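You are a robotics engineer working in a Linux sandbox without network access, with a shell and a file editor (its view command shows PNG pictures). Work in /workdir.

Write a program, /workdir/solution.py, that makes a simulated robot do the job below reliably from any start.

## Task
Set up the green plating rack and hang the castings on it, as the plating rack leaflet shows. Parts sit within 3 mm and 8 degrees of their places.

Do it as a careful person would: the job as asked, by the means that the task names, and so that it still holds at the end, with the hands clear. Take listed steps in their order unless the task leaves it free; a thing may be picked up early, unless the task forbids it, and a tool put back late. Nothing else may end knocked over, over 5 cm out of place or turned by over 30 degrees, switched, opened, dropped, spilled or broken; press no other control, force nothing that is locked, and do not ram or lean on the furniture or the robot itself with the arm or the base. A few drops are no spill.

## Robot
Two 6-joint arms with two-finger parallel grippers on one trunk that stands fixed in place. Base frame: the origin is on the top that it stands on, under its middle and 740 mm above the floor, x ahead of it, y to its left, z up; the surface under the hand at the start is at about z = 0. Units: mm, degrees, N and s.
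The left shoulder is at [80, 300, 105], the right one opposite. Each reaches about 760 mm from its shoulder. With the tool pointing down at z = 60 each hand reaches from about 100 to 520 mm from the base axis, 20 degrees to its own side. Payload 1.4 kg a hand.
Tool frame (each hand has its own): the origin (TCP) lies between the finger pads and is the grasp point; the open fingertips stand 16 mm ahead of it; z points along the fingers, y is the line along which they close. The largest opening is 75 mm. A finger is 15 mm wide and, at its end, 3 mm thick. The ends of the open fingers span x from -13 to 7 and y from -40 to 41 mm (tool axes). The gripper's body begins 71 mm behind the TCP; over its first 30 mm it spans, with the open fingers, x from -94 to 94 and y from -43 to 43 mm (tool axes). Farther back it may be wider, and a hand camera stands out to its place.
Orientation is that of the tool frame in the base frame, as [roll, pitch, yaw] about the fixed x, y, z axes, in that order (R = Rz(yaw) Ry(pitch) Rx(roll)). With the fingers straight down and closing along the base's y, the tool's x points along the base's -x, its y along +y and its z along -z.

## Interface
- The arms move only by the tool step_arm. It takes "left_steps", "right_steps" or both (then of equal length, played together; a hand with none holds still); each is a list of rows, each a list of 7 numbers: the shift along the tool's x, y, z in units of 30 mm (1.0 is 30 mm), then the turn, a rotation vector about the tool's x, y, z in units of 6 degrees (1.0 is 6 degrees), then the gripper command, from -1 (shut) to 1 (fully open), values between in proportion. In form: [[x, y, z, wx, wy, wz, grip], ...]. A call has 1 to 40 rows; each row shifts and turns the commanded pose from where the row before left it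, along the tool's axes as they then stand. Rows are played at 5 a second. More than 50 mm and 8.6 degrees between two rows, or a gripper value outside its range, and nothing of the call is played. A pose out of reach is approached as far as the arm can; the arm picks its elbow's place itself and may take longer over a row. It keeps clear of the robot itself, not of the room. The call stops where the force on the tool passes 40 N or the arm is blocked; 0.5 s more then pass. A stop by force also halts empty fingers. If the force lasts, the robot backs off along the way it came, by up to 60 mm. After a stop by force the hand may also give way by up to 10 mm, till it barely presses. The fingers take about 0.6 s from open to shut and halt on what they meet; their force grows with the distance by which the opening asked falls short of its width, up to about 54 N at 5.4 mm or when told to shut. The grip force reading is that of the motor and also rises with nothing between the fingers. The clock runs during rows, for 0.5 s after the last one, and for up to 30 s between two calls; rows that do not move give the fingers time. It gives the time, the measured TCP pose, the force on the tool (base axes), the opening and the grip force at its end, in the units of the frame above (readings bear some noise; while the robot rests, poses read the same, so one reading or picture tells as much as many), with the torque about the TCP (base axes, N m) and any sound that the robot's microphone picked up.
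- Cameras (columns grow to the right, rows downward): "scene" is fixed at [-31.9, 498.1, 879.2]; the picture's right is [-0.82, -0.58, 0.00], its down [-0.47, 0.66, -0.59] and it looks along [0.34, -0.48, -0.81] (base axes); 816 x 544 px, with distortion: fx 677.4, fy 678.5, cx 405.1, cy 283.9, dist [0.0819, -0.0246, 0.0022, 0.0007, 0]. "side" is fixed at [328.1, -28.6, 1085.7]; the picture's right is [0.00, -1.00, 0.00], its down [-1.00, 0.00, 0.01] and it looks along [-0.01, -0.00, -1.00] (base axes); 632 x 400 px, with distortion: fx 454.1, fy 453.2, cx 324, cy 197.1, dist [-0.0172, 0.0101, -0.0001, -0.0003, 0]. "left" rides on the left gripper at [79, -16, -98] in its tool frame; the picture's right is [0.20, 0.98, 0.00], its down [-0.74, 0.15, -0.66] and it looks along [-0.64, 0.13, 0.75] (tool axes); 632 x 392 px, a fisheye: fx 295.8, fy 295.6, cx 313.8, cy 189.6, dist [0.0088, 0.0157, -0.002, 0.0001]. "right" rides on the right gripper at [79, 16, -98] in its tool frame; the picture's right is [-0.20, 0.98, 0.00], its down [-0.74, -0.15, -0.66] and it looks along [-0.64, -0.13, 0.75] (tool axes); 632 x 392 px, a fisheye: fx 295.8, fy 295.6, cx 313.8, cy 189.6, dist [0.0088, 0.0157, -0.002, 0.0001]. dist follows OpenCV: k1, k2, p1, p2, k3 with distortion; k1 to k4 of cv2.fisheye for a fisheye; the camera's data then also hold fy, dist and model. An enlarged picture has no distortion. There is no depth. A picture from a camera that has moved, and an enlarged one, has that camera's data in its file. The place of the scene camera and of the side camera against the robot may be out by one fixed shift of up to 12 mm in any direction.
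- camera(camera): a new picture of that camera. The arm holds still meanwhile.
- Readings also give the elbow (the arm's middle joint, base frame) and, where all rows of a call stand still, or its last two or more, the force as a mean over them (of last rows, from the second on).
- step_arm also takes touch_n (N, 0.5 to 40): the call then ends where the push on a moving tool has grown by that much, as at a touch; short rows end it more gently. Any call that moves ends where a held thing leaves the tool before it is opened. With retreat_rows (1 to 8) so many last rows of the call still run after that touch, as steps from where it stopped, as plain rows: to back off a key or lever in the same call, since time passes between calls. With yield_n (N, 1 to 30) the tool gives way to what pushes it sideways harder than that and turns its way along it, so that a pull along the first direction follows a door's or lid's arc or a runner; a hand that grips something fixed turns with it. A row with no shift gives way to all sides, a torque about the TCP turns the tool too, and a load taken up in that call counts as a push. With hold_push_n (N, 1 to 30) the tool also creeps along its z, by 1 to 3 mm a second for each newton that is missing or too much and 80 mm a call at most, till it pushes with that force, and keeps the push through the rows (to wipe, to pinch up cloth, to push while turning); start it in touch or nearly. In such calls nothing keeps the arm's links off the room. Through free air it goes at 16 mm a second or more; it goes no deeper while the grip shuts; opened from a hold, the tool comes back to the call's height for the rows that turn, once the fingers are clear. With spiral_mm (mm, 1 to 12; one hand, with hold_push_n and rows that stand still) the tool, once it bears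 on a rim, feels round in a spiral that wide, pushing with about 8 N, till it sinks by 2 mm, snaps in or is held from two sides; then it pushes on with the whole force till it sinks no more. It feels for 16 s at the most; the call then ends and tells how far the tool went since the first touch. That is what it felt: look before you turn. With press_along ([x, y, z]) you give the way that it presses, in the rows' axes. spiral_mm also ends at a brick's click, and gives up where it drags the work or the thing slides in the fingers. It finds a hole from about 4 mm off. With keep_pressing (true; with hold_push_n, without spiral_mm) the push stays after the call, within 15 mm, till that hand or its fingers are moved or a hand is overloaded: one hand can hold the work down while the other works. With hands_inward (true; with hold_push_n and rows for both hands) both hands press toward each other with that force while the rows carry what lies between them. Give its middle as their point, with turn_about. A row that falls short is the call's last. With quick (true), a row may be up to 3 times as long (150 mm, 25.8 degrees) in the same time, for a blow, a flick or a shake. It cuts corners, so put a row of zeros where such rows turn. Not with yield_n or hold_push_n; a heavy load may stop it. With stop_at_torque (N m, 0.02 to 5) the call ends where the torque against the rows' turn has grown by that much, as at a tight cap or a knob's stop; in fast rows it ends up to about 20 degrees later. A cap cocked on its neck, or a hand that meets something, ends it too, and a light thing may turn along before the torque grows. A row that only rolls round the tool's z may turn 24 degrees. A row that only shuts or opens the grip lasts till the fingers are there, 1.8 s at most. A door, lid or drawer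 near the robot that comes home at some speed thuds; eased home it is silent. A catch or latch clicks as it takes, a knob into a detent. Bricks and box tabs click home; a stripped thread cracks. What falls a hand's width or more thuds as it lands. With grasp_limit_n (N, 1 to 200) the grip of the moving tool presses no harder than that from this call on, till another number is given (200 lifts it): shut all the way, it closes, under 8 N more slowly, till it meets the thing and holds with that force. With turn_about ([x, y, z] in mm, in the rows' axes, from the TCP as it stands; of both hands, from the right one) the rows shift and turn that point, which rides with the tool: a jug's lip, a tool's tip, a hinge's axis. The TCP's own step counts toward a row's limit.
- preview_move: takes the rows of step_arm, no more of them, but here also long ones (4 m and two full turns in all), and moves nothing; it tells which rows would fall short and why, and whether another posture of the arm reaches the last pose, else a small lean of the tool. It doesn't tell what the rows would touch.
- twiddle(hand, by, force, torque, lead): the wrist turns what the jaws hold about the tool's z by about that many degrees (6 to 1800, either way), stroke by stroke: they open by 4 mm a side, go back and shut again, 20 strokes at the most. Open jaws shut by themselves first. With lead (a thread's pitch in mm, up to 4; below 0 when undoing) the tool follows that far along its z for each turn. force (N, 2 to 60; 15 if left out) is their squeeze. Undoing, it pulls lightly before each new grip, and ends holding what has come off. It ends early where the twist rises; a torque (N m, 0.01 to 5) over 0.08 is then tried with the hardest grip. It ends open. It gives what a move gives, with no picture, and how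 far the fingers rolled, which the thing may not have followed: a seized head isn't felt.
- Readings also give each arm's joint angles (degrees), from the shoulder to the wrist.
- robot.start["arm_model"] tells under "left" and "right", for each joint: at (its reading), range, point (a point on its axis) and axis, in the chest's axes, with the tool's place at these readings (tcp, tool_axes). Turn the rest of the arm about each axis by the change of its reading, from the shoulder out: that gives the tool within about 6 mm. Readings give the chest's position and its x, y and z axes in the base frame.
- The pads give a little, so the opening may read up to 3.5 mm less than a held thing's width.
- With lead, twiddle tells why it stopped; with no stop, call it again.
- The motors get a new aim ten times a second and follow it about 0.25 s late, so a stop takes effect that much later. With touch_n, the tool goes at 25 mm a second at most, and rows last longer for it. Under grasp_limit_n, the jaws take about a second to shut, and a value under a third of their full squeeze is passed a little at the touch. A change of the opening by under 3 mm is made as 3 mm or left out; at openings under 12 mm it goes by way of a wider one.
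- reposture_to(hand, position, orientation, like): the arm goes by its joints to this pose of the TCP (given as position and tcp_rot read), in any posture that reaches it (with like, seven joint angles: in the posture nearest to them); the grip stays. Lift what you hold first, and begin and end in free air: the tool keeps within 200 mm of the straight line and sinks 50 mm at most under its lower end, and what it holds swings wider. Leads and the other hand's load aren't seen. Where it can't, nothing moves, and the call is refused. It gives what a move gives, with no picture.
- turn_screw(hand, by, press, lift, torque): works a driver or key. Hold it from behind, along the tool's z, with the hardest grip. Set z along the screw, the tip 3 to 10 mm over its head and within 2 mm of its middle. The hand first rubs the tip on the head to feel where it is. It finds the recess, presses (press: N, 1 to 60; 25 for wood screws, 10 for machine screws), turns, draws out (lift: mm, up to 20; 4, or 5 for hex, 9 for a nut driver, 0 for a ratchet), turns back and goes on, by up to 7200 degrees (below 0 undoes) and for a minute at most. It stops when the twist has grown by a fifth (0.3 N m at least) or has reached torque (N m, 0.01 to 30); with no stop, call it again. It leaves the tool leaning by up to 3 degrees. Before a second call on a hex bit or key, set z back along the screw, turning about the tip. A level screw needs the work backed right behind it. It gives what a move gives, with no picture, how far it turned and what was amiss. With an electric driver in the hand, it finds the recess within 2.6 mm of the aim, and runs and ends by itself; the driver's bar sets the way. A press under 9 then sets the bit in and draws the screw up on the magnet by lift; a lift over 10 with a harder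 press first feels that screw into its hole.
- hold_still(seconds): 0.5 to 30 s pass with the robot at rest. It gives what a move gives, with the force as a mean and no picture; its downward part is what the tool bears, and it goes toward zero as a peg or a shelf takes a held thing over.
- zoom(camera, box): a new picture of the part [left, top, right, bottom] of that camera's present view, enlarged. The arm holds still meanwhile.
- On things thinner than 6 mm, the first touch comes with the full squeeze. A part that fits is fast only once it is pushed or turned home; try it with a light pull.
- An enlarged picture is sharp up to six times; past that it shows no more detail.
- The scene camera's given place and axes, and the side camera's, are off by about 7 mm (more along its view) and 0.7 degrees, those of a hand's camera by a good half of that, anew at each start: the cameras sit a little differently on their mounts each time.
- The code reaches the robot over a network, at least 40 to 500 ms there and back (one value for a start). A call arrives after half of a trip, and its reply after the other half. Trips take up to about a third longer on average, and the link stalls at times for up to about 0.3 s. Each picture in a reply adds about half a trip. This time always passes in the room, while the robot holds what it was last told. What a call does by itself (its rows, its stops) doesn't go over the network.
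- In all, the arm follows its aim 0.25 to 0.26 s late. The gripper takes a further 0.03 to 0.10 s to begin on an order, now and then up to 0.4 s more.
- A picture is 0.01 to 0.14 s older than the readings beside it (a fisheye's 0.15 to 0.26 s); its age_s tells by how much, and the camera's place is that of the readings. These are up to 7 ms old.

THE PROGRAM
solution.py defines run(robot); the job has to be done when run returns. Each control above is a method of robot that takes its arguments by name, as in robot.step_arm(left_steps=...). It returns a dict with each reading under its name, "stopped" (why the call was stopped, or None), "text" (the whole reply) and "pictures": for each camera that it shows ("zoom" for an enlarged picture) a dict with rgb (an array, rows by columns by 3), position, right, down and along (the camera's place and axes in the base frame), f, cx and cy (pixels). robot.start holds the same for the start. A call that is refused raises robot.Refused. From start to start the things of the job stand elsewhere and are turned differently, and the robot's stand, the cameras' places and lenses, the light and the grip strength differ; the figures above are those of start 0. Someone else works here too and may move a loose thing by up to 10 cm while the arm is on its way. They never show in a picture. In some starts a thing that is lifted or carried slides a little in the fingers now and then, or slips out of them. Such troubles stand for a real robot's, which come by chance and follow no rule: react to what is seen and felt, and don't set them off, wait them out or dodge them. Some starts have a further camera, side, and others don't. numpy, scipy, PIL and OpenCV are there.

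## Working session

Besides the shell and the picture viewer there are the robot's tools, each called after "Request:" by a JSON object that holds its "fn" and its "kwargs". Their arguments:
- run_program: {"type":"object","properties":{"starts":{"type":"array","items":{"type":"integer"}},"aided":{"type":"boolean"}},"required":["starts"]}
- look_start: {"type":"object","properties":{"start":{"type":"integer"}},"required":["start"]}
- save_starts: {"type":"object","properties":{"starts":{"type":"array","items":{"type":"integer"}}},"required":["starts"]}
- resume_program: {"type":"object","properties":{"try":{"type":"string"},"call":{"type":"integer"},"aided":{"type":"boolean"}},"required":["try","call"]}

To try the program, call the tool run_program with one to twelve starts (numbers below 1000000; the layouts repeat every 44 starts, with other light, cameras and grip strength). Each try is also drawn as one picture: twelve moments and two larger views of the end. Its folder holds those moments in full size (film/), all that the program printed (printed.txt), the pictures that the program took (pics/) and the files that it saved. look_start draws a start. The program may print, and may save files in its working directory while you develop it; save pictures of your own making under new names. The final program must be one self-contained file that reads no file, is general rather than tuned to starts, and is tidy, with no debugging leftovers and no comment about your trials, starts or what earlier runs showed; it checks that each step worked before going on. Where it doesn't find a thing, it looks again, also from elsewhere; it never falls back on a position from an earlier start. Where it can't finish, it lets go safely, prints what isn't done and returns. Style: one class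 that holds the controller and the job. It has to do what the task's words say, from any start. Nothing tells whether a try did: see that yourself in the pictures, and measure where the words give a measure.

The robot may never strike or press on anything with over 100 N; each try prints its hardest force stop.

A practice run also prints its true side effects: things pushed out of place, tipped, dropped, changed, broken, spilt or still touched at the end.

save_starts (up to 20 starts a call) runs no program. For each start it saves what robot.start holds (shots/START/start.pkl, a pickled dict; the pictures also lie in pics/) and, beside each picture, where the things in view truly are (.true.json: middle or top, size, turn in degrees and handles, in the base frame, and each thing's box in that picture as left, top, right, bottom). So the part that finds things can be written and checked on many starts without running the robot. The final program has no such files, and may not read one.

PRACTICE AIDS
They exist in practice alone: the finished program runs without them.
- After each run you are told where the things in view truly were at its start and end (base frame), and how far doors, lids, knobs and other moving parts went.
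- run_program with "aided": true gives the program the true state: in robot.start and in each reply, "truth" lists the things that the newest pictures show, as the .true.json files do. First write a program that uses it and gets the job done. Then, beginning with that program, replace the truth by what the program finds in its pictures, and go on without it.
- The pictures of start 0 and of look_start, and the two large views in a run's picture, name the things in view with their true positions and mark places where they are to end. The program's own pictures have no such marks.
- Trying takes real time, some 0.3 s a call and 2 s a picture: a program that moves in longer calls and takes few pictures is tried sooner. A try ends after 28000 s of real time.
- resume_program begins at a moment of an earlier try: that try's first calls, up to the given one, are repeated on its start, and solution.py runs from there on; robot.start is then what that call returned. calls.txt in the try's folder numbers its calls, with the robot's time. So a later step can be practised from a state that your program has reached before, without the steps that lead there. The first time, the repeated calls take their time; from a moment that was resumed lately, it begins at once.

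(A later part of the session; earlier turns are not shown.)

```bash
cd /workdir; sed -i 's/TOUCH|REVIEW|PRINT/TOUCH|PRINT/' sm.sh; for s in 3 4 5 7; do echo "== $s"; ./sm.sh 24.$s 75 1900; done
```

```text
== 3
[127] -> left [232 278 9.] via (([305., 365., 9.]), 60) 12.0; [139] TOUCH .2 [.1 .4 -.2 -.1 0 -.1]; [243] the ring is not where it was; [254] -> right [424 -104 12.] via (([350., -265., 12.]), 0) 10.9; [256] the ring is not where it was; [266] -> right [424 -104 12.] via (([350., -265., 12.]), 0) 11.5; [268] the ring is not where it was; [278] -> right [424 -104 12.] via (([350., -265., 12.]), 0) 12.8; [282] the ring is not where it was; [292] -> right [424 -104 12.] via (([350., -265., 12.]), 0) 12.9; [294] the ring is not where it was; [304] -> right [424 -104 12.] via (([350., -265., 12.]), 0) 13.5; [306] the ring is not where it was; [316] -> right [424 -104 12.] via (([350., -265., 12.]), 0) 14.8; [320] the ring is not where it was; [330] -> right [424 -104 12.] via (([350., -265., 12.]), 0) 14.9; [332] the ring is not where it was; [447] shift_casting medium; [471] the large is not where it was; [488] the large is not where it was; [502] the large is not where it was; [516] the large is not where it was; [601] -> right [374 -69 23.] via (([350., -265., 18.]), 0) 10.8; [614] TOUCH -.3 [-.1 -.5 .5 .2 -.3 .]; [640] BLOCKED [-2.6 -.8 -.5 -.5 -.1 .2] T[-3.2 -1.3 .5 1]; [641] !! RACK MOVED [331.0, 107.0, 108.0] -91.0 0; [641] the large does not go into its seat; [647] TOUCH -.8 [1.1 -.4 .1 .4 -.1 .]; [673] BLOCKED [-2.9 0 -.3 -.4 .3 .1] T[-4.2 -.4 .5 1]; [674] the large does not go into its seat; [680] TOUCH -.4 [-.4 1.3 1 -.3 -.5 .4]; [713] shift_casting large; [731] shift_casting large; [738] out of reach of the left arm;  if D.bad>MAXBAD or sum(len(a.bumps) for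 a in s.arms)>2: raise KeyError('en; KeyError: 'enough'; 

== 4
[121] -> left [288 310 9.] via (([305., 320., 9.]), 120) 11.1; [134] TOUCH -.2 [-1.2 -.2 -.2 .1 -.3 -.1]; [169] no clear way for the right arm; [241] -> right [233 -253 12.] via (([215., -310., 12.]), 90) 24.3; [255] TOUCH -1.6 [-.2 -.6 1.6 .1 .7 -.5]; [267] no clear way for the left arm; [267] no clear way for the left arm; [267] no clear way for the left arm; [267] no clear way for the left arm; [267] no clear way for the left arm; [267] a hand is not free; [267] no clear way for the left arm; [267] no clear way for the left arm; [267] no clear way for the left arm; [267] no clear way for the left arm; [267] a hand is not free; [267] no clear way for the left arm; [267] no clear way for the left arm; [267] no clear way for the left arm; [267] no clear way for the left arm; [267] a hand is not free; [267] no clear way for the left arm; [267] no clear way for the left arm; [267] no clear way for the left arm; [267] no clear way for the left arm; [267] a hand is not free; [267] no clear way for the left arm; [267] no clear way for the left arm; [267] no clear way for the left arm; [267] no clear way for the left arm; [267] a hand is not free; [267] no clear way for the left arm; [267] no clear way for the left arm; [267] no clear way for the left arm; [267] no clear way for the left arm; [267] a hand is not free; [267] no clear way for the left arm; [267] no clear way for the left arm; [267] no clear way for the left arm; [267] no clear way for the left arm; [267] no clear way for the left arm; [267] no clear way for the left arm; [267] a hand is not free; [267] no clear way for the left arm; [267] no clear way for the left arm; [267] no clear way for the left arm; [267] no clear way for the left arm; [267] a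 hand is not free; [267] no clear way for the left arm; [267] no clear way for the left arm; [267] no clear way for the left arm; [267] no clear way for the left a

== 5
[110] -> left [257 341 9.] via (([170., -85., 9.]), -60) 4.6; [119] the bar has shifted in the left hand; [124] TOUCH 6.2 [.4 -1.7 -6.4 .3 -1 -.1]; [148] BLOCKED [-1.5 -1.8 5.1 .1 -.1 -.1] T[-.4 -50.5 16.9 0]; [162] BLOCKED [.9 2.1 12.8 1.2 -1 .1] T[1.7 -52.4 10.9 0]; [178] BLOCKED [-.3 .9 12.5 1.2 -.7 .] T[.7 -53.5 10.9 0]; [191] BLOCKED [1.7 2.9 15.4 1.5 -.8 .1] T[2.7 -51.4 13.9 0]; [205] BLOCKED [2.6 2.1 15.1 1.2 -1.1 .1] T[3.7 -52.4 12.9 0]; [206] the bar does not go into its seat; [212] TOUCH -.5 [-4 -1.1 2.5 .2 -1 -.1]; [233] BLOCKED [-.1 .7 6.9 .3 -.3 .1] T[.5 -47.5 18.9 0]; [245] BLOCKED [.5 .1 5.5 -.2 -.4 .1] T[1.5 -48.4 17.9 0]; [255] BLOCKED [-.8 -1.4 5.9 .1 -.5 .2] T[.6 -49.5 18.9 0]; [268] BLOCKED [0 -1 5.8 .2 -.5 -.] T[.6 -49.5 17.9 0]; [279] BLOCKED [-.8 -.7 7 .5 -.4 .] T[-.5 -48.5 18.9 0]; [280] the bar does not go into its seat; [285] TOUCH .2 [-.9 -.5 .1 .1 0 -.1]; [306] BLOCKED [1.6 -.2 6.8 .2 -.3 -.1] T[.5 -47.5 18.9 0]; [318] BLOCKED [1.3 -1 6.3 0 -.7 -.1] T[2.5 -48.4 17.9 0]; [328] BLOCKED [-.1 -.1 6.9 .2 -.3 .1] T[.5 -47.5 18.9 0]; [339] BLOCKED [-.2 -.4 3.8 .2 -.1 -.2] T[-.5 -48.5 15.9 0]; [352] BLOCKED [1.5 2 15 1.3 -1.1 .] T[2.7 -51.4 12.9 0]; [353] the bar does not go into its seat; [358] TOUCH 1.1 [-5.2 -1.6 1.5 .5 -1.4 -.4]; [380] BLOCKED [1.4 -1.3 5.4 0 -.1 -.2] T[1.5 -47.5 16.9 0]; [393] BLOCKED [.1 -.1 4 .3 -.2 -.1] T[.5 -48.5 15.9 0]; [405] BLOCKED [-.4 .2 5.5 .1 0 -.1] T[.5 -47.5 17.9 0]; [420] BLOCKED [.6 1.5 13.8 1.1 -1 .] T[.7 -53.5 12.9 0]; [434] BLOCKED [0 .4 11.5 1.1 -.8 .] T[.8 -54.5 10.9 0]; [435] the bar does not go into its seat; [439] TOUCH 5.3 [-3.3 0 -4.4 .1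 -.6 -.1]; [460] BLOCKED [.3 0 5.2 .2 -.2 -.1] T[.5 -47.5 17.9 0]; [474] BLOCKED [.2 .8 6.4 .3 -.4 .1] T[1.5 -47.5 18.9 0]; [485] BLOCKED [-.9 .2 5.8 .2 -.6 .] T[.6 -49.5 17.9 0]; [497] BLOCKED [.7 1.6 13.2 .7 -1 -.2] T[1.7 -52.4 12.9 0]; [508] BLOCKED [.3 -.2 4.9 .1 -

== 7
[18] !! RACK MOVED [417.0, 72.0, 108.0] -94.0 0; [132] no bar can be taken; [142] no bar can be taken; [243] shift_casting medium; [265] the large is not where it was; [332] -> right [383 -88 22.] via (([215., -40., 18.]), 60) 16.6; [346] TOUCH .6 [-1.7 .2 .7 -.4 -.6 .1]; [384] no large can be taken; [395] no large can be taken; [429] turn_hook hook; [454] the hook does not go into its seat; [459] TOUCH .4 [0 0 -.4 -.1 -.2 -.]; [492] turn_hook hook; [510] not done: a bar is missing from the rack; [510] not done: a ring is missing from the rack; [510] not done: a ring is missing from the rack; [510] not done: a ring is missing from the rack; [510] not done: a ring is missing from the rack; [510] not done: a large is missing from the rack; 
```

```bash
cd /workdir && cat > a1.py <<'EOF'
from v import *
ims=[]
D=load('24.3');seen=set();k=0
for n,f in enumerate(D['fits']):
    if f['who']=='sight_part' and f['v'] not in seen and f['kind'] in('ring','large hoop') and D['obs'][f['v']]['call'] in (243,256,280,282,471,488,502,516):
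        seen.add(f['v']);f,v,h,sh=fitview(D,n);ims.append(over(v,[(sh,f['pose'])],260,False,h,txt=f"{n} {f['score']:.2f} {(f['pose']-f['guess'][0])[:3,3].round()}"))
D=load('24.5')
for n,f in enumerate(D['fits']):
    if f['kind'] in('cbar','bar') and 110<D['obs'][f['v']]['call']<141:
        print(n,f['who'],D['obs'][f['v']]['call'],'%.2f'%f['score'],f['count'],f['pose'][:3,3].round(),end='; ')
        if f['v'] not in seen and f['kind']=='cbar' and len(ims)<12 and D['obs'][f['v']]['call']>117:
            seen.add(f['v']);f,v,h,sh=fitview(D,n);ims.append(over(v,[(sh,f['pose'])],260,False,h,txt=f"{n} {f['score']:.2f}"))
show(ims,6)
EOF
python3 a1.py | cut -c1-1500; ./w.sh 24.5 110 140 | grep " is "
```

```text
146 sight_part 113 0.00 202 [257. 341.   9.]; 147 sight_part 113 0.59 212 [277. 371.   7.]; 148 sight_part 115 0.67 177 [274. 370.   7.]; 149 sight_held 119 0.50 146 [277. 369.  49.]; 150 sight_held 119 0.50 148 [277. 369.  49.]; 151 sight_held 119 0.46 145 [277. 369.  50.]; 152 sight_held 119 0.37 159 [271. 369.  50.]; 153 sight_held 119 0.11 161 [276. 369.  51.]; 154 sight_held 119 0.33 165 [270. 369.  52.]; 155 sight_held 119 0.23 187 [274. 369.  51.]; 156 sight_held 119 0.21 166 [270. 369.  51.]; 157 sight_held 119 0.11 279 [270. 369.  50.]; 158 sight_held 119 0.25 164 [274. 369.  52.]; 159 sight_held 119 0.05 277 [270. 369.  52.]; 160 sight_part 129 0.66 175 [166. -76.  14.]; 161 sight_part 131 0.66 156 [165. -75.  14.]; 162 sight_held 135 0.80 115 [166. -75.  53.]; 164 sight_held 138 0.84 101 [309.  95. 101.]; 168 refit 140 0.69 293 [306. 100.  95.]; 
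[113] is [342.0, 350.0, 9.0, 1.0, 0]
[115] is [342.0, 350.0, 9.0, 1.0, 0]
[129] is [111.0, -96.0, 9.0, -151.0, 0]
[131] is [111.0, -96.0, 9.0, -151.0, 0]
```

View /workdir/m.png

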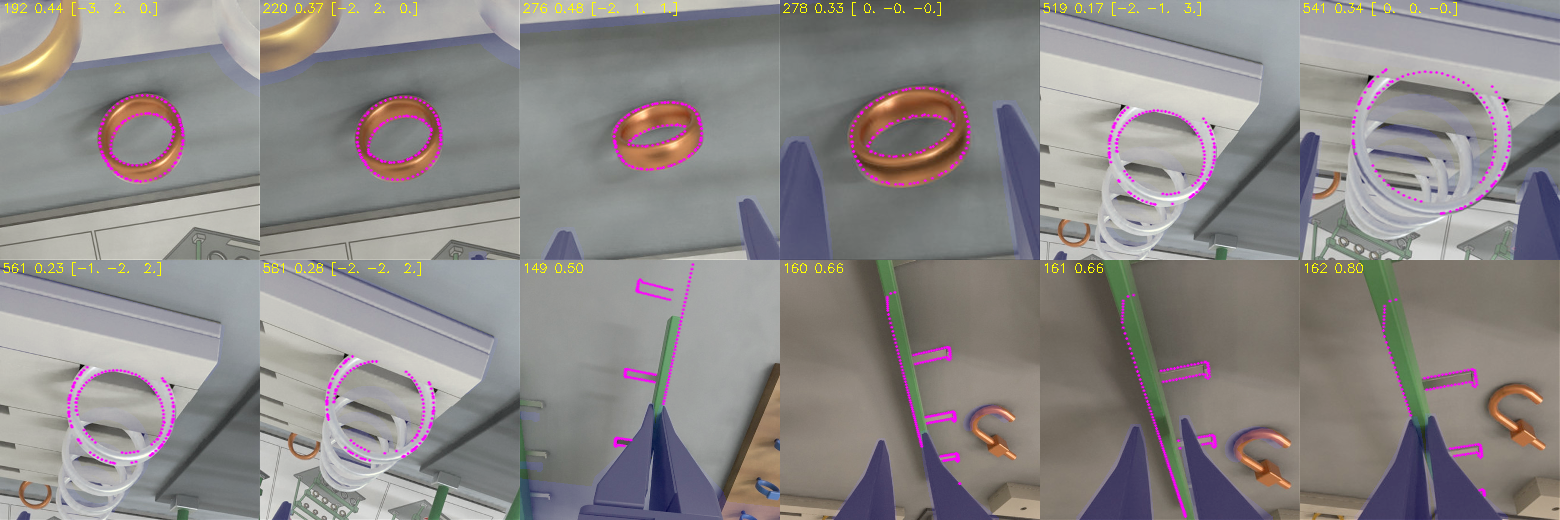

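```bash
cd /workdir && cat > a3.py <<'EOF'
from v import *
import dv
from scipy.optimize import minimize
def shrink(v,h,k):
    w=Bag(**vars(v));w.cache={};w.rgb=cv2.resize(v.rgb,None,fx=k,fy=k,interpolation=cv2.INTER_AREA);w.f=v.f*k;w.centre=(v.centre+.5)*k-.5
    return w,cv2.resize(h,w.rgb.shape[1::-1],interpolation=0)
def picks(kind,runs):
    C=[]
    for r in runs:
        D=load(r);seen={}
        for n,f in enumerate(D['fits']):
            if f['who']=='sight_part' and f['kind']==kind and f['v'] not in seen:
                seen[f['v']]=1;f,v,h,sh=fitview(D,n);C.append(Bag(r=r,n=n,f=f,v=v,h=h,second=f['v']-1 in seen))
    return C
def mk(R,p,col):
    a,w,b,d,c,e,g,r=p
    section=[(way*x,R-dep) for way in(-1,1) for x,dep in((a,w),(b,d),(c,e+r),(g,r))];an=np.linspace(0,2*np.pi,25)
    P=[convex([[x,1.006*r*np.cos(t),1.006*r*np.sin(t)] for x,r in section for t in pair],1.6) for pair in zip(an,an[1:])];return union(P,col)
if __name__=='__main__':
  for kind in('ring','medium hoop'):
    C=[c for c in picks(kind,('23.0','23.2','24.3','24.4','24.7')) if c.f['score']>.3][:44:1 if kind=='ring' else 2];col=SHAPES[kind].colour
    def ev(p,show=False):
        S=mk(RADIUS[kind],p,col);o=[]
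        for c in C:
            g=c.f['pose'];q=fit(c.v,S,g,spread([6,6,6,1,1,4],inv(g)@frame(*g[:3,3])),c.h,(7,5,4,3),g);pt,at,nr=outline(c.v,S,q.pose,c.h);off,fo=nearest_edges(c.v,S,pt,at,nr,4)
            ray=unit((g-c.v.pose)[:3,3]);o.append([q.score,np.mean(np.where(fo,np.minimum(off**2,6),6)),(q.pose-g)[:3,3]@ray,*twist(inv(g)@q.pose)[4:]])
        o=np.array(o)
        if show: print(kind,len(C),np.round(p,2),o.mean(0),o.std(0),np.sort(o[:,0])[:5])
        return o[:,1].mean()
    p=np.array([2.6,2.25,3.45,1.5,2.9,.4,1.3,.15]);best=ev(p,1)
    for st in(.4,.2,.1):
        for k in range(8):
            for s in(st,-st):
                for _ in range(3):
                    q=p.copy();q[k]+=s*(.5 if k in(1,5,7) else 1);e=ev(q)
                    if e<best-.004: p,best=q,e
                    else: break
    ev(p,1)
EOF
time python3 a3.py; ./lg.sh 24.3 | grep -E "identify ring .* \[42" | head -3;  ./lg.sh 24.3 | grep -E "fit#(192|193|278|279) "
```

```text
ring 44 [2.6  2.25 3.45 1.5  2.9  0.4  1.3  0.15] [0.63 2.24 0.55 0.15 0.17] [0.16 0.78 0.91 0.28 0.76] [0.3  0.31 0.31 0.32 0.32]
ring 44 [3.6  2.25 3.05 1.5  2.9  0.2  0.9  0.15] [ 0.87  1.06 -0.66  0.24  0.22] [0.1  0.63 2.15 0.48 0.76] [0.5  0.63 0.7  0.74 0.78]
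medium hoop 16 [2.6  2.25 3.45 1.5  2.9  0.4  1.3  0.15] [0.73 1.65 0.62 0.28 0.01] [0.06 0.29 1.1  0.08 0.25] [0.63 0.66 0.66 0.67 0.68]
medium hoop 16 [3.6  2.45 3.45 1.5  3.1  0.6  1.1  0.15] [ 0.89  0.94 -1.06  0.3  -0.15] [0.07 0.36 1.11 0.24 0.46] [0.68 0.83 0.84 0.84 0.87]
[49] fit#31 identify ring v28scene .96 n112 [424.2 -104.1 11.5 5.5]
[118] fit#96 identify ring v62scene .95 n120 [424.2 -104.1 11.5 -174.7]
[253] fit#216 identify ring v121side .95 n102 [424.1 -103.6 11.7 6.1]
[243] fit#192 part ring .44 n140 [421.2 -102 11.9 -174.7]
[243] fit#193 part ring .41 n134 [421.2 -102 11.9 -173.9]
[282] fit#278 part ring .33 n136 [422.8 -102.5 12.2 6.1]
[282] fit#279 part ring .30 n139 [422.9 -102.6 12 6.]
real	0m27.311s
user	0m27.316s
sys	0m0.143s
```

```bash
cd /workdir && sed -i 's/p=np.array(\[2.6,2.25,3.45,1.5,2.9,.4,1.3,.15\])/p=np.array([3.55,2.3,3.45,1.3,2.8,.4,1.1,.1])/' a3.py && python3 a3.py; cat > a1.py <<'EOF'
from a3 import *
C=picks('large hoop',('23.0','23.2','24.3','24.7'));print(len(C))
for p in([2.6,2.25,3.45,1.5,2.9,.4,1.3,0],[3.55,2.35,3.45,1.3,2.8,.45,1.1,0]):
  S=mk(18,p,'silver')
  for k,th in((1,.018),(1,.008),(.66,.018),(.66,.01),(.5,.012)):
    EDGE_STRENGTH['silver']=th;o=[]
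    for c in C:
        v,h=shrink(c.v,c.h,k);g=c.f['guess'][0];d=1.5 if c.second else 4;q=best_fit(v,S,[g],[d,d,d/2,.2,.2,.2],h)
        gh=best_fit(v,S,[q.pose@frame(0,(-1)**c.n*9,5)],[1,1,1,.2,.2,.2],h);o.append([q.score,gh.score])
    o=np.array(o);print(p[0],k,th,o.mean(0),np.sort(o[:,0])[:6],np.sort(o[:,1])[-4:])
EOF
python3 a1.py
```

```text
ring 44 [3.55 2.3  3.45 1.3  2.8  0.4  1.1  0.1 ] [ 0.84  1.21 -1.36  0.32  0.25] [0.09 0.53 2.27 0.62 0.84] [0.44 0.65 0.69 0.71 0.73]
ring 44 [ 3.15  2.3   3.65  1.5   3.2   0.3   1.1  -0.05] [0.88 0.91 1.44 0.02 0.34] [0.09 0.54 1.35 0.33 0.73] [0.52 0.66 0.69 0.77 0.78]
medium hoop 16 [3.55 2.3  3.45 1.3  2.8  0.4  1.1  0.1 ] [ 0.9   0.94  0.12  0.32 -0.07] [0.06 0.33 1.07 0.25 0.33] [0.7  0.84 0.85 0.86 0.89]
medium hoop 16 [3.55 2.3  3.45 1.3  3.2  0.4  1.   0.1 ] [0.9  0.88 0.16 0.24 0.11] [0.07 0.34 0.98 0.31 0.26] [0.69 0.82 0.84 0.87 0.87]
48
2.6 1 0.018 [0.5  0.16] [0.18 0.19 0.23 0.24 0.25 0.25] [0.28 0.29 0.3  0.32]
2.6 1 0.008 [0.58 0.23] [0.26 0.27 0.29 0.31 0.33 0.42] [0.36 0.39 0.41 0.46]
2.6 0.66 0.018 [0.59 0.19] [0.45 0.46 0.46 0.47 0.47 0.48] [0.35 0.37 0.38 0.4 ]
2.6 0.66 0.01 [0.63 0.24] [0.46 0.47 0.49 0.5  0.5  0.51] [0.41 0.42 0.42 0.6 ]
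2.6 0.5 0.012 [0.7  0.26] [0.48 0.52 0.57 0.58 0.59 0.6 ] [0.41 0.42 0.45 0.6 ]
3.55 1 0.018 [0.55 0.16] [0.37 0.38 0.38 0.41 0.41 0.41] [0.28 0.29 0.3  0.31]
3.55 1 0.008 [0.6  0.23] [0.42 0.43 0.46 0.47 0.48 0.48] [0.35 0.38 0.38 0.48]
3.55 0.66 0.018 [0.66 0.19] [0.4  0.44 0.49 0.52 0.52 0.53] [0.32 0.34 0.36 0.37]
3.55 0.66 0.01 [0.7  0.24] [0.41 0.53 0.53 0.59 0.59 0.6 ] [0.36 0.42 0.43 0.59]
3.55 0.5 0.012 [0.73 0.26] [0.44 0.54 0.58 0.63 0.63 0.63] [0.41 0.43 0.45 0.59]
```

```bash
cd /workdir && cat > a1.py <<'EOF'
from a3 import *
from a2 import cases
A=[]
for r in('23.0','23.2','24.3','24.7'):
    D,j,C=cases(r);A+=[(fitview(D,n),T) for n,T in C]
EDGE_STRENGTH['silver']=.014
for p in([3.3,2.3,3.55,1.4,3.15,.35,1.1,0.02],[3.5,2.3,3.5,1.3,3.15,.35,1.1,0.05],[3.15,2.3,3.65,1.5,3.2,.3,1.1,-.05]):
  for B in(1e-3,1):
    dv.BLEED=B;s=''
    for kind in RADIUS:
        S=mk(RADIUS[kind],p,SHAPES[kind].colour);o=[]
        for (f,v,h,sh),T in A:
            if f['kind']==kind: q=fit(v,S,T,spread([5,5,5,.15,.15,.15]),h);w=fit(v,S,T,spread([5,5,5,.15,5,5]),h);o.append([(q.pose-T)[0,3],q.score,*twist(w.pose@inv(T))[4:]])
        o=np.array(o);s+=f' {kind[0]}{len(o)} {np.median(o,0)} {o.std(0)[[0,2,3]].round(1)}'
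    print(p[0],B,s)
EOF
python3 a1.py
```

```text
3.3 0.001  r22 [-1.73  0.73  2.87  0.37] [2.7 2.8 2. ] m32 [ 0.57  0.76  1.29 -0.26] [1.9 2.  1.6] l35 [-0.07  0.73 -1.93 -0.62] [1.6 3.8 3.1]
3.3 1  r22 [-1.19  0.74  2.21 -0.12] [3.  2.6 1.5] m32 [ 0.35  0.77  1.29 -0.17] [1.8 2.  1.7] l35 [ 0.01  0.75 -1.18 -0.47] [1.6 3.5 2.9]
3.5 0.001  r22 [-2.02  0.74  3.04  0.03] [2.7 2.8 2.2] m32 [ 0.29  0.76  1.37 -0.35] [1.9 2.  1.7] l35 [ 0.05  0.73 -1.5  -1.06] [2.  3.6 2.9]
3.5 1  r22 [-1.36  0.75  2.4  -0.26] [3.1 2.6 1.5] m32 [ 0.12  0.76  1.57 -0.24] [1.8 1.9 1.8] l35 [-0.21  0.73 -0.75 -0.73] [1.9 3.3 2.7]
3.15 0.001  r22 [-1.51  0.74  3.22  0.27] [2.5 3.  2.1] m32 [ 0.81  0.76  1.8  -0.18] [1.7 1.9 1.6] l35 [ 0.39  0.74 -0.93 -0.16] [2.4 3.9 3.2]
3.15 1  r22 [-1.12  0.76  2.49  0.02] [2.9 2.8 1.5] m32 [ 0.97  0.77  2.11 -0.12] [1.7 2.1 1.8] l35 [ 0.59  0.75 -0.92 -0.29] [2.  3.5 2.9]
```

```bash
cd /workdir && cat > e1.py <<'EOF'
from ed import *
span("    rim = 0. if colour","    angles = np.linspace(0, 2 * np.pi, 25)","""    section = [(way * x, 1.006 * (radius - depth)) for way in (-1, 1)
               for x, depth in ((3.3, WALL), (3.55, 1.4), (3.15, .35), (1.1, 0))]
""")
rep("WALL = 2.25","WALL = 2.3")
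rep("'silver': .018","'silver': .014")
rep("{'green': .5, 'copper': .48, 'gold': .45, 'silver': .35}","{'green': .5, 'copper': .42, 'gold': .45, 'silver': .42}")
rep("""5 + 4 * doubt,
                            3 if thing.kind == 'bar' else 4.5)""","5 + 4 * doubt, 3)")
span("        found = likeliest((best_fit(view, shape, [thing.pose], sigmas","        thing.pose = found.pose","""        guesses = [thing.pose] + [thing.pose @ frame(y=way * (PRONGS[1] - PRONGS[0])) for way in (-1, 1) if thing.kind == 'bar']
        found = likeliest((best_fit(view, shape, guesses, sigmas, hidden) for sigmas in (
            [doubt, doubt, doubt / 2, *turns], [2 * doubt, 2 * doubt, doubt, 1, 1, 2 * doubt])), shape.colour)
        if not found or (abs((found.pose - thing.pose)[:3, 3]) > np.multiply(doubt, [4.5, 4.5, 3.5])).any():
            return False
""")
EOF
python3 e1.py; cat > a1.py <<'EOF'
from v import *
D=load('24.4');j=job(D);L,R=j.arms
print(L.q,R.q,j.arm_room,L.body_room,L.bumps,[t.kind for t in j.things if not t.seat])
oth=j.robot_balls([R]);b=j.body_balls(L,L.q,j.tool_pose(L),max(L.grip,L.opening))
print('now',j.gap_at(L,L.q,oth,False),j.gap(b,oth[:0],enough=50),j.clutter_gap(b,False),j.body_gap(L,L.q),j.tool_pose(L)[:3,3])
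sw=j.idle_swing(L);print(sw,[round(j.gap_at(L,PARKED+[sw+t,0,0,0,0,0],oth,True)) for t in range(-60,61,15)],j.walls)
print(j.route(L,PARKED+[sw,0,0,0,0,0],False))
ims=[mapim(j,2),mapim(job(load('24.7')),2)];show(ims,2)
EOF
python3 a1.py; ./w.sh 24.4 255 267 | grep -v fit# | head -24; ./w.sh 24.4 166 170 | grep -v fit#
```

```text
[-73.87  53.99  46.31  33.92  12.09   9.7 ] [ 35.52 -16.25  94.09  46.06   1.79 -71.71] 30.0 12.0 [] ['frame', 'ring', 'tray', 'medium hoop', 'medium hoop', 'medium hoop', 'medium hoop', 'large hoop', 'large hoop', 'large hoop', 'large hoop', 'hook', 'hook']
now 8.114561156139615 -1.0390927104738714 89.88717104492157 152.23996511258878 [ 212.83 -307.68   73.86]
6.1056065475184695 [16, 16, 16, 16, 16, 16, -15, -31, -15] [[  -0.09   -1.   -406.09]
 [   0.     -1.   -432.  ]
 [   1.      0.05 -704.5 ]
 [   1.     -0.05 -676.75]
 [   0.71   -0.71 -718.42]
 [   1.     -0.   -688.  ]
 [   1.      0.02 -692.18]]
None
[255] TOUCH -1.6 [-.2 -.6 1.6 .1 .7 -.5] F [.2, 2.6, 11.3]
[256] grip 37.4 37.4 
[257] plan ring
[257] -> left [215 -310 10.] grasp [-7 0 8 0 135 .] via False 5.4
[257] pick left ring 
[257] travel right
[258] travel left
[260] is [214.0, -314.0, 12.0, -178.0, 27]
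[262] is [214.0, -314.0, 12.0, -178.0, 27]
[264] settle 1 [1.3 1.3 -1 -.2 .3 .] -> [-.8 1.7 -.4 -.6 -.1 .2] F [.4, 1.1, -1.2]
[265] grip 0 22.6 
[266] seat_part left ring
[266] travel right
[267] travel left
[267] !! travel no clear way for the left arm
[267] !! seat_part no clear way for the left arm
[267] PRINT no clear way for the left arm
[267] recover
[267] set_down left
[267] travel left
[267] !! travel no clear way for the left arm
[267] !! set_down no clear way for the left arm
[267] PRINT no clear way for the left arm
[267] set_down left
[168] REVIEW bar [.1 .9 -.2] 1 yaw 0 s0.95 TRUE [-.1 .8 -.1 0 .]
[168] REVIEW bar [-.2 .7 .2] 1 yaw -0 s0.94 TRUE [-.1 .5 -.1 0 .]
[168] REVIEW bar [.1 1 .] 1 yaw -0 s0.97 TRUE [-.1 1.3 -.1 0 .]
[168] plan ring
[168] -> right [207 -34 12.] grasp [-7 0 8 0 135 .] via False 6.2
[168] pick right ring 
[168] travel left
[169] travel right
[169] !! travel no clear way for the right arm
[169] !! pick no clear way for the right arm
[169] PRINT no clear way for the right arm
[169] recover
[169] plan ring
[169] -> right [207 -34 12.] grasp [-7 0 9 0 141 .] via False 6.6
[169] pick right ring 
[169] travel right
```

```bash
cd /workdir && cat > a1.py <<'EOF'
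from v import *
D=load('24.7');j=job(D);L,R=j.arms
j.things=[t for t in j.things if not(t.seat and t.kind=='hook')]
for k in (2,14):
    s=j.seats[k];print(s.kind,[(a.name[0],i,round(r.cost)) for a in j.arms for i,g in enumerate(GRASPS[s.kind]) if (r:=j.best_seating(a,s,g))],[t.pose[:3,3] for t in j.loose(s.kind)])
    for t in j.loose(s.kind): print('  pick',[(a.name[0],i,round(r.cost)) for a in j.arms for i,g in enumerate(GRASPS[s.kind]+SHIFTING_GRASPS*(k==2)) if (r:=j.best_reach(a,s.kind,t.pose,g,False,t))])
# reach map over rack places
j.clutter_depth[:]=-200;j.errors[:-3]=np.r_[ARM_GUESS,ARM_GUESS]
for a in j.arms: a.trim=np.eye(4)
for y in(-120,0,110,200):
  for x in(260,290,320,360,400,440,480):
    j.errors[-3:]=x,y,0;j.things=[j.rack];j.carry_along();o=''
    for s in j.seats:
        c=min([r.cost for a in j.arms for g in GRASPS[s.kind] if (r:=j.best_seating(a,s,g))],default=99);o+=('.' if c<5 else str(int(c)) if c<10 else '+' if c<20 else 'T' if c<99 else 'X')+' '*(s is j.seats[2] or s is j.seats[6] or s is j.seats[10] or s is j.seats[14])
        j.things.append(Bag(kind=s.kind,pose=j.rack.pose@s.pose,seat=s,on_rack=s.pose))
    print(y,x,o,end=' | ' if x!=480 else '\n')
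EOF
time python3 a1.py
```

```text
bar [('r', 19, 3)] [array([373.16, 247.19,   8.39])]
  pick [('l', 1, 0), ('l', 3, 0), ('l', 5, 0), ('l', 7, 21), ('l', 9, 0), ('l', 11, 0), ('l', 13, 0), ('l', 15, 0), ('l', 17, 0), ('l', 19, 0), ('l', 21, 21), ('l', 25, 22), ('l', 33, 1), ('l', 35, 1), ('l', 37, 25)]
large hoop [('l', 0, 4), ('l', 3, 2), ('r', 0, 4), ('r', 1, 26), ('r', 3, 2), ('r', 6, 9), ('r', 7, 5), ('r', 8, 7)] [array([422.89, -87.14,  22.41])]
  pick []
-120 260 ... .... .... .... .. | -120 290 ... .... .... .... .. | -120 320 ... .... .... .... .. | -120 360 ... .... .... .... .. | -120 400 ..X .... .... .... .. | -120 440 ..X .... .... .... .. | -120 480 ..X .... .... .... ..
0 260 ... .... .... .... .. | 0 290 ... .... .... .... .. | 0 320 ... .... .... .... .. | 0 360 ... .... .... .... .. | 0 400 ... .... .... .... .. | 0 440 ..X .... .... .... .. | 0 480 ..X .... .... .... ..
110 260 ... .... .... .... .. | 110 290 ... .... .... .... .. | 110 320 ... .... .... .... .. | 110 360 ... .... .... .... .. | 110 400 ..X .... .... .... .. | 110 440 ..X .... .... .... .. | 110 480 ..X .... .... .... ..
200 260 ... .... .... 7... .. | 200 290 ... .... .... 5... .. | 200 320 ..X .... .... 5... .. | 200 360 ..X .... .... 5... .. | 200 400 ..X .... .... .... .. | 200 440 ..X .... .... .... .. | 200 480 .XX .... .... .... ..
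real	3m35.428s
user	3m35.553s
sys	0m0.048s
```

```bash
cd /workdir && cat > a1.py <<'EOF'
from v import *
D=load('24.7');j=job(D);L,R=j.arms
j.clutter_depth[:]=-200;j.errors[:-3]=np.r_[ARM_GUESS,ARM_GUESS]
for a in j.arms: a.trim=np.eye(4)
j.errors[-3:]=380,0,0;j.things=[j.rack];j.carry_along();s=j.seats[2]
def xmax(g,y,h):
    X=np.arange(300,520,5.);b=0
    for sd in(1,-1):
        for e in g:
            T=np.array([frame(x,y,h)@s.pose@e.pose for x in X]);ok=leeway(angles_for(sd,T))>1.5;b=max(b,X[ok].max(initial=0))
    return int(b)
hb=hand_balls(1,20)
for up in(1.5,5):
  for tilt in(30,34,38,42,46):
    o=[]
    for al in range(-30,96,15):
        g=[grasp(frame(0,e*al,up,rz=-90*e),tilt,1,12,6,0) for e in(1,-1)];T=j.rack.pose@s.pose@g[0].pose
        o.append(round(gap_to(SHAPES['frame'],j.rack.pose,np.c_[apply(T,hb[:,:3]),hb[:,3]],20)))
    tb=(apply(frame(z=9)@g[0].pose,hb[:,:3])[:,2]-hb[:,3]).min();g=[grasp(frame(0,e*50,up,rz=-90*e),tilt,1,12,6,0) for e in(1,-1)]
    print(up,tilt,o,'table %.0f'%tb,[(xmax(g,y,34),xmax(g,y,22)) for y in(0,60,110,170)])
EOF
time python3 a1.py; python3 tr.py | head -32 | cut -c1-28 | tr '\n' '|'
```

```text
1.5 30 [9, 9, 9, 9, 9, 9, 5, -4, 0] table 4 [(355, 375), (350, 375), (315, 345), (0, 0)]
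1.5 34 [8, 8, 8, 8, 8, 8, 1, -5, -1] table 4 [(380, 395), (370, 390), (345, 360), (0, 300)]
1.5 38 [7, 7, 7, 7, 7, 7, -3, -5, -1] table 4 [(400, 415), (390, 405), (365, 375), (315, 325)]
1.5 42 [5, 6, 6, 6, 6, 4, -6, -4, -1] table 4 [(420, 430), (410, 420), (385, 395), (340, 350)]
1.5 46 [-4, -1, 5, 5, 5, -1, -9, -3, 1] table 4 [(435, 445), (425, 435), (400, 410), (365, 375)]
5 30 [10, 10, 10, 10, 10, 10, 7, -2, 2] table 8 [(350, 370), (340, 365), (310, 335), (0, 0)]
5 34 [10, 10, 10, 10, 10, 10, 3, -4, 2] table 8 [(375, 395), (365, 385), (340, 350), (0, 0)]
5 38 [9, 9, 9, 9, 9, 9, -1, -4, 1] table 8 [(395, 410), (385, 400), (360, 370), (310, 325)]
5 42 [8, 8, 8, 8, 8, 6, -5, -4, 1] table 8 [(415, 430), (405, 415), (380, 390), (335, 350)]
5 46 [-1, 2, 7, 7, 7, 1, -8, -3, 2] table 7 [(430, 445), (420, 430), (400, 410), (360, 370)]
0S R(393,29,-92) B(368,214,-|1S R(357,56,-92) B(350,214,0|2S R(364,27,-90) B(302,200,-|3S R(330,107,-91) B(233,267,|4S R(329,105,-91) B(286,298,|5S R(367,85,-92) B(393,256,-|6S R(390,90,-90) B(379,252,0|7S R(388,83,-93) B(363,256,1|8S R(317,92,-92) B(293,255,1|9S R(390,90,-90) B(350,264,0|10S R(350,65,-90) B(302,224,|11S R(402,-64,-88) B(349,115|12S R(340,-10,-90) B(251,165|13S R(390,40,-90) B(381,210,|14S R(338,87,-95) B(312,257,|15S R(390,46,-90) B(391,206,|16S R(390,40,-90) B(230,204,|17S R(379,45,-82) B(355,222,|18S R(392,-65,-89) B(191,115|19S R(331,88,-82) B(339,264,|20S R(386,100,-85) B(292,272|21S R(390,40,-90) B(420,209,|22S R(390,40,-90) B(270,203,|23S R(381,-273,-91) B(406,-1|24S R(390,4,-93) B(410,172,2|25S R(340,90,-90) B(279,262,|26S R(387,33,-85) B(333,203,|27S R(404,41,92) B(300,217,2|28S R(395,90,-88) B(383,268,|29S R(380,52,-94) B(350,214,|30S R(368,86,-86) B(347,258,|31S R(371,40,-90) B(440,208,|
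real	0m0.712s
user	0m0.829s
sys	0m0.036s
```

```bash
cd /workdir && sed -i 's/for tilt in(30,34,38,42,46)/for tilt in(-12,-18,-24,-30,-35,50,54)/; s/range(-30,96,15)/[-60,-30,0,15,30,45,60,70,80,110]/' a1.py; python3 a1.py
```

```text
1.5 -12 [-4, -6, -6, 5, 8, 8, 8, 8, 8, -1] table 6 [(0, 0), (0, 0), (0, 0), (0, 0)]
1.5 -18 [-4, -7, -11, -3, 4, 4, 4, 4, 4, -1] table 5 [(0, 0), (0, 0), (340, 370), (305, 355)]
1.5 -24 [-7, -9, -18, -13, -7, -7, -7, -7, -7, -7] table 5 [(0, 0), (0, 0), (390, 410), (365, 395)]
1.5 -30 [-9, -10, -19, -20, -9, -9, -9, -9, -9, -9] table 5 [(0, 0), (425, 440), (420, 440), (395, 420)]
1.5 -35 [-7, -15, -21, -20, -19, -19, -19, -19, -19, -19] table 2 [(0, 0), (450, 460), (445, 460), (420, 440)]
1.5 50 [-6, -12, 3, 3, 1, -5, -10, -4, -4, -1] table -3 [(450, 460), (440, 450), (420, 430), (385, 395)]
1.5 54 [-8, -13, 1, 1, -5, -10, -10, -7, -3, -1] table -13 [(465, 470), (455, 460), (435, 445), (405, 415)]
5 -12 [-2, -4, -2, 6, 10, 10, 10, 10, 10, 2] table 9 [(0, 0), (0, 0), (0, 0), (0, 0)]
5 -18 [-4, -6, -11, 0, 7, 7, 7, 7, 7, 1] table 9 [(0, 0), (0, 0), (330, 365), (0, 345)]
5 -24 [-4, -9, -14, -11, -4, -4, -4, -4, -4, -4] table 9 [(0, 0), (0, 0), (380, 405), (350, 385)]
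5 -30 [-8, -8, -19, -20, -7, -7, -7, -7, -7, -7] table 8 [(0, 0), (420, 435), (415, 435), (390, 415)]
5 -35 [-7, -12, -21, -22, -15, -15, -15, -15, -15, -15] table 6 [(0, 0), (445, 460), (440, 455), (415, 435)]
5 50 [-5, -10, 6, 6, 4, -3, -10, -4, -3, 1] table 0 [(445, 460), (435, 445), (415, 425), (380, 395)]
5 54 [-8, -13, 3, 3, -2, -6, -10, -4, -3, 1] table -10 [(460, 470), (450, 460), (435, 445), (405, 415)]
```

```bash
cd /workdir && cat > e1.py <<'EOF'
from ed import *
span("        ways = [(60, 14), (60, 24)","    return [grasp(frame(rx=90","""        ways = [(60, 14), (60, 24), (60, 2), (55, -12), (45, 14), (45, 25), (45, 34), (30, 34), (35, 40), (25, 45), (15, 49)]
        return [grasp(frame(0, end * along, max(1.5, tilt / 2 - 20), rz=-90 * end), tilt, 1, 12, 6,
                      abs(tilt - 14) / 15 + (60 - along) / 15) for along, tilt in ways for end in (1, -1)]
""")
rep("""        ways = [(tilt, *deep) for tilt in (45, 39, 32, 54, 20, 5, -15)] + [(70, -1.5, 14.2), (80, -.5, 14), (90, 1, 13.7)]
""","""        ways = [(tilt, *deep) for tilt in (45, 39, 32, 54, 20, 5, -15)]
        ways += [(62, -2.3, 13.7), (70, -1.5, 14.2), (80, -.5, 14), (90, 1, 13.7)]
""")
span("SHIFTING_GRASPS = [","LIKENESSES = ","SHIFTING_GRASPS = {kind: GRASPS[kind] + shifting_grasps(kind) for kind in PARTS}\n")
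rep("def likenesses(kind):",'''def shifting_grasps(kind):
    """Further grasps, which serve only to move a part out of a narrow place."""
    if kind in RADIUS:
        return [grasp(frame(z=RADIUS[kind] - 2, rz=90), tilt, 1, 12.5, 7, 2) for tilt in (0, 25)]
    ways = [(0, 0), (0, -20), (30, 0), (30, -20), (55, -10), (95, -10), (-85, 25), (-105, 14), (-105, 40)]
    return [grasp(frame(0, -end * along, 1.5, rz=-90 * end), tilt, 1, 12, 6, 1 + abs(along) / 20)
            for along, tilt in ways for end in (1, -1) if kind == 'bar']


def likenesses(kind):''')
rep("GRASPS[kind] + SHIFTING_GRASPS * (kind == 'bar')","SHIFTING_GRASPS[kind]")
rep("[(0, 0, 34), (0, 0, 23)]","[(-8, 0, 33), (0, 0, 26)]")
rep("""                and self.bring(arm, frame(-.3, 0, 1) @ place, [.6, 1.2, 1.3, 4, 2.5, 2], look=True, pace=3., free=False))""",
"""                and self.bring(arm, frame(-.3, .5, 5) @ place, [.6, 1.2, 2, 4, 2.5, 2], look=True, pace=3., free=False)
                and self.bring(arm, frame(-.3, .5, 1.3) @ place, [1, 1.5, 1.3, 4, 2.5, 2], pace=3., free=False))""")
rep("""                thing.seat, seat.thing, thing.on_rack, thing.place = seat, thing, place, place""","""                thing.seat, seat.thing, thing.on_rack = seat, thing, place""")
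rep("seat.thing.on_rack = seat.thing.place","seat.thing.on_rack = seat.pose")
rep("seat=None, on_rack=None, place=None","seat=None, on_rack=None")
rep("""        arm, thing = self.take_hold(seat), seat.thing
        for pose in (thing.on_rack, thing.place):
            self.bring(arm, frame(z=3.5) @ pose, pace=3., free=False)
        self.bring(arm, frame(z=.8) @ thing.place, [.5, 1.2, 1.2, 4, 1.5, 1.5], pace=3., free=False)""","""        arm = self.take_hold(seat)
        self.bring(arm, frame(z=4) @ seat.thing.on_rack, pace=3., free=False)
        self.bring(arm, frame(0, .5, 4) @ seat.pose, [.5, 1.2, 2, 4, 1.5, 1.5], pace=3.)
        self.bring(arm, frame(0, .5, 1.3) @ seat.pose, [1, 1.5, 1.3, 4, 2.5, 2], pace=3., free=False)""")
rep("""    def travel(self, arm, goal, grip=None):
        if""",'''    def travel(self, arm, goal, grip=None, insist=True):
        """Goes to these joint readings by a clear way; if it insists, the other arm has to swing out of that."""
        if''')
rep("""        if not path:
            raise Setback(f'no clear way""","""        if not path and insist:
            self.park(self.other(arm), -50 * arm.side, insist=False)
            path = self.route(arm, goal, False)
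        if not path:
            raise Setback(f'no clear way""")
rep("def park(self, arm, swing=None, others=None):","def park(self, arm, swing=None, others=None, insist=True):")
rep("""            self.travel(arm, goal)
""","""            self.travel(arm, goal, insist=insist)
""")
rep("""            self.watch(arm, thing, self.way_in(seat.kind, reach.tool, True)[-2])
            self.travel(arm, self.solve(arm, self.way_in(seat.kind, reach.tool, True)[0]))
""","""            way = self.way_in(seat.kind, reach.tool, True)
            self.make_way(arm, reach.tool)
            self.travel(arm, self.solve(arm, way[0]))
            self.watch(arm, thing, way[-2])
""")
rep("""    def recover(self):
        for""","""    def recover(self):
        self.in_doubt = True
        for""")
EOF
python3 e1.py; cat > fake.py <<'EOF'
"""fake.py start[m]... : planning-only run on a saved layout (m: co-worker moves rack/tray)"""
from v import *
import dv
OUT=[]
dv.print=lambda *a:OUT.append(' '.join(map(str,a)))
class Rb:
    class Refused(Exception): pass
class Fake(PlatingRackJob):
    def drive(s,arm,path,pace=30.,free=True): arm.q=np.clip(path[-1],LOWEST,HIGHEST);arm.opening=arm.width if arm.held else arm.grip;s.n+=1;s.carry_along()
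    def settle(s,arm,t,*a): s.drive(arm,[s.solve(arm,t)])
    def set_grip(s,arm,o): arm.grip=arm.opening=o
    def holds_well(s,arm): return True
    def sight_part(s,arm,t,near,d):
        if d>2: t.pose=frame(*s.rng.normal(0,[1.5,1.5,0]))@t.pose
        return True
    def sight_held(s,*a): s.carry_along()
    def sight_rack(s,*a): s.carry_along()
    def lift(s,arm):
        super().lift(arm)
        if arm.held.kind in RADIUS: arm.hold=frame(*s.rng.normal(0,[1.5,0,1.5]))@arm.hold
    def sight_at_rack(s,arm,t,*a): s.carry_along();return True
    def touch_down(s,arm,t): s.glide(arm,[t]);OUT.append('via '+arm.held.kind[0]);return 0
    def survey(s): s.in_doubt=False;s.park(s.arms[0],75);s.park(s.arms[1],0)
    def review(s): s.park(s.arms[0],75);s.park(s.arms[1])
    def plan(s,seat):
        t=time.time();p=super().plan(seat)
        if p and p.cost>=TIGHT: OUT.append('T '+seat.kind[0])
        if time.time()-t>25: OUT.append('slow '+seat.kind[0])
        if not p: pickle.dump((vars(s)|{'robot':0},seat),open(f'/tmp/fk{s.tag}.pkl','wb'));raise KeyError(f'NOPLAN {[x is seat for x in s.seats].index(True)}')
        return p
    def recover(s):
        s.bad+=1
        if s.bad>7: pickle.dump((vars(s)|{'robot':0},None),open(f'/tmp/fk{s.tag}.pkl','wb'));raise KeyError('BAD')
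        super().recover()
def state(tag):
    j=object.__new__(Fake);st,seat=pickle.load(open(f'/tmp/fk{tag}.pkl','rb'));vars(j).update(st);j.robot=Rb();return j,seat
def make(tag):
    n=int(tag.rstrip('mn'));r=Rb();r.start=pickle.load(open(f'shots/{n}/start.pkl','rb'));j=Fake(r);j.tag=tag;j.n=j.bad=0;j.rng=g=np.random.default_rng([n,*map(ord,tag)]);T={}
    for p in glob.glob(f'shots/{n}/**/*.true.json',recursive=True):
        J=json.load(open(p))
        for t in (J if isinstance(J,list) else J['things']): T[t['name'],tuple(t['centre'])]=t
    for t in T.values():
        k=next(k for k in('frame',*PARTS) if t['name'].endswith(k));P=frame(*t['centre'],rz=t['yaw']+90)
        if k=='frame': j.errors[-3:]=*P[:2,3],heading(P);j.things.insert(0,j.rack)
        else: j.note(k,P@frame(11*(k=='bar'),ry=90*(k=='ring' and P[2,3]<6)))
    j.carry_along();m=np.mean([t.pose[:3,3] for t in j.loose('medium hoop')],0);l=np.mean([t.pose[:3,3] for t in j.loose('large hoop')],0)
    j.note('tray',frame(*m[:2],rz=np.degrees(np.arctan2(*(l-m)[1::-1]))-90)@frame(0,3.8));H=[]
    for name in j.fixed:
        p=j.lenses[name];K=np.array([[p['f'],0,p['cx']],[0,p['fy'],p['cy']],[0,0,1]]);v=mkview(dict(p,rgb=cv2.undistort(p['rgb'],K,np.array(p['dist']))));v.name=name;v.hidden=j.robot_mask(v)
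        f=fit(v,SHAPES['frame'],j.rack.pose,spread([8,8,10,.6,.6,.6],inv(j.rack.pose)@v.pose),v.hidden);v.pose=j.rack.pose@inv(f.pose)@v.pose
        v.bare,v.taken,v.plain=table_and_clutter(v);v.known=v.hidden.copy();j.overviews.append(v)
    j.map_clutter()
    for v in j.overviews:
        for b in j.warm_blobs(v):
            if j.missing('hook') and 45<b.length<80 and b.width<45 and j.clutter_at(b.middle)<22 and b.middle[1]<330:
                f=j.identify(v,'hook',b)
                if f.score>.6: j.note('hook',frame(z=6.5-f.pose[2,3])@f.pose)
    j.map_clutter()
    def free(t,P,m):
        b=SHAPES[t.kind].balls[:,:3] if t.kind!='frame' else SHAPES['tray'].balls[:,:3]*[85/80,125/76,1];b=np.c_[apply(P,b)[:,:2],np.full((len(b),2),m)];return j.gap(b,MAST,[t],0.)>=0
    while j.missing('hook'):
        P=frame(*g.uniform([110,-330],[450,100]),rz=g.uniform(0,360))@resting('hook')[g.integers(2)]
        if free(Bag(kind='hook'),P,12): j.note('hook',P)
    t={'m':j.rack,'n':j.loose('tray')[0]}.get(tag[-1])
    for _ in range(300*bool(t)):
        a=g.uniform(0,6.3);P=frame(*g.uniform(30,80)*np.array([np.cos(a),np.sin(a)]))@t.pose@frame(rz=g.uniform(-8,8))
        if free(t,P,5):
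            t.pose=P;j.errors[-3:]=*j.rack.pose[:2,3],heading(j.rack.pose);j.open_table|=ndimage.binary_dilation(j.open_table,iterations=6);break
    for a in j.arms: j.errors[a.part][:6]=g.normal(0,1.7,6);a.q=PARKED.copy()
    return j
if __name__=='__main__':
  for tag in sys.argv[1:]:
    t0=time.time();j=make(tag);OUT.clear();r='ok'
    try:
        for k in range(5): j.complete([s for s in j.seats if s.kind in PARTS[:k+1]])
        if not all(j.is_done(s) for s in j.seats): r='UNDONE'
    except KeyError as e: r=e
    sys.stdout.write(f"{tag} {j.errors[-3:].round().astype(int).tolist()} {r} {time.time()-t0:.0f}s "+', '.join(o.replace('the ','')+(f' x{OUT.count(o)}' if OUT.count(o)>1 else '') for o in dict.fromkeys(OUT))+'\n');sys.stdout.flush()
EOF
export OMP_NUM_THREADS=1; (timeout 550 python3 fake.py 3 5 7 > /tmp/f1 2>&1 &  timeout 550 python3 fake.py 4 9 11 > /tmp/f2 2>&1; wait); tail -n 8 /tmp/f1 /tmp/f2 | cut -c1-300
```

```text
==> /tmp/f1 <==
3 [330, 107, -1] ok 54s via b, via r, T h x2, via h x2
5 [367, 85, -2] ok 55s via b x3, via l
7 [388, 83, -3] 'NOPLAN 2' 3s 

==> /tmp/f2 <==
4 [329, 105, -1] ok 59s via b x2, via r, via h
9 [390, 90, 0] ok 48s via r, via h x2, T h
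11 [402, -64, 2] ok 72s via b, via m, via l x2, via h x2, T h
```

```bash
cd /workdir && cat > fk.sh <<'EOF'
#!/bin/bash
export OMP_NUM_THREADS=1; echo $@ | tr ' ' '\n' | xargs -P2 -n1 python3 fake.py > /tmp/f1 2>&1; grep -c " ok " /tmp/f1; sed -E 's/via [a-z]( x[0-9])?(, )?//g' /tmp/f1 | grep -vE "ok [0-9]+s (T h( x2)?)?(, )?$" | cut -c1-200
EOF
chmod +x fk.sh; cat > a1.py <<'EOF'
from fake import *
ims=[]
for tag in sys.argv[1:]:
    j,s=state(tag);k=s.kind
    fin=[(a,i,g,r) for a in j.arms for i,g in enumerate(GRASPS[k]) if (r:=j.best_seating(a,s,g))];print(tag,k,'fin',' '.join(f'{a.name[0]}{i}:{r.cost:.0f}' for a,i,g,r in fin))
    im=mapim(j,2);im[cv2.resize(j.open_table.astype(np.uint8),None,fx=2,fy=2)[::-1,::-1]>0,2]+=40
    for t in j.loose(k):
        fi=[(a,i,g,r) for a in j.arms for i,g in enumerate(SHIFTING_GRASPS[k]) if (r:=j.best_reach(a,k,t.pose,g,False,t))];P=list(j.free_places(t))
        S=[p for p in P[::1 if k=='bar' else 7] if any(j.best_reach(a,k,p,g,False,t) for a,i,g,r in fin)];F=[p for p in S if any(j.best_reach(a,k,p,g,False,t) for a,i,g,r in fi)]
        print(' ',t.pose[:2,3].round(),round(heading(t.pose)),'first',' '.join(f'{a.name[0]}{i}' for a,i,g,r in fi),'places',len(P),len(S),len(F),[(*p[:2,3].round().tolist(),round(heading(p))) for p in S[:5]])
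    for p in P: cv2.circle(im,tuple(((MAP_HIGH-p[:2,3])[::-1]/2).astype(int).tolist()),2,(0,255,255))
    ims.append(im[:,130:-130])
show(ims,3)
EOF
./fk.sh 0 1 2 6 8 10 12 13 14 15 16 17 18 19 20 21 22 23
```

```text
12
Traceback (most recent call last):
  File "/workdir/fake.py", line 2, in <module>
    from v import *
  File "/workdir/v.py", line 2, in <module>
    from dv import *
  File "/workdir/dv.py", line 3, in <module>
    np.set_printoptions(suppress=True,linewidth=200,precision=2)
    ^^
NameError: name 'np' is not defined
1 [357, 56, -2] 'NOPLAN 16' 38s 
10 [350, 65, 0] ok 57s no clear way for left arm, 
12 [340, -10, 0] 'NOPLAN 16' 109s slow r, 
14 [338, 87, -5] 'NOPLAN 16' 40s 
15 [390, 46, 0] ok 40s T b, 
21 [390, 40, 0] 'NOPLAN 6' 24s 
23 [381, -273, -1] 'NOPLAN 2' 2s 
22 [390, 40, 0] ok 62s T b, 
```

```bash
cd /workdir && ./fk.sh 24 25 26 27 28 29 30 31 0m 1n 2m 3n 4m 5n 6m 8n
```

```text
12
24 [390, 4, -3] ok 59s large hoop does not go into its seat x3, 
27 [404, 41, -178] 'NOPLAN 3' 10s 
28 [395, 90, 2] 'NOPLAN 16' 57s 
31 [371, 40, 0] ok 69s no clear way for left arm, 
1n [357, 56, -2] 'NOPLAN 16' 38s 
5n [367, 85, -2] 'BAD' 14s no clear way for left arm x8
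4m [334, 75, -5] ok 94s no clear way for left arm x2, T r, large hoop does not go into its seat, 
8n [317, 92, -2] ok 61s ring does not go into its seat, 
```

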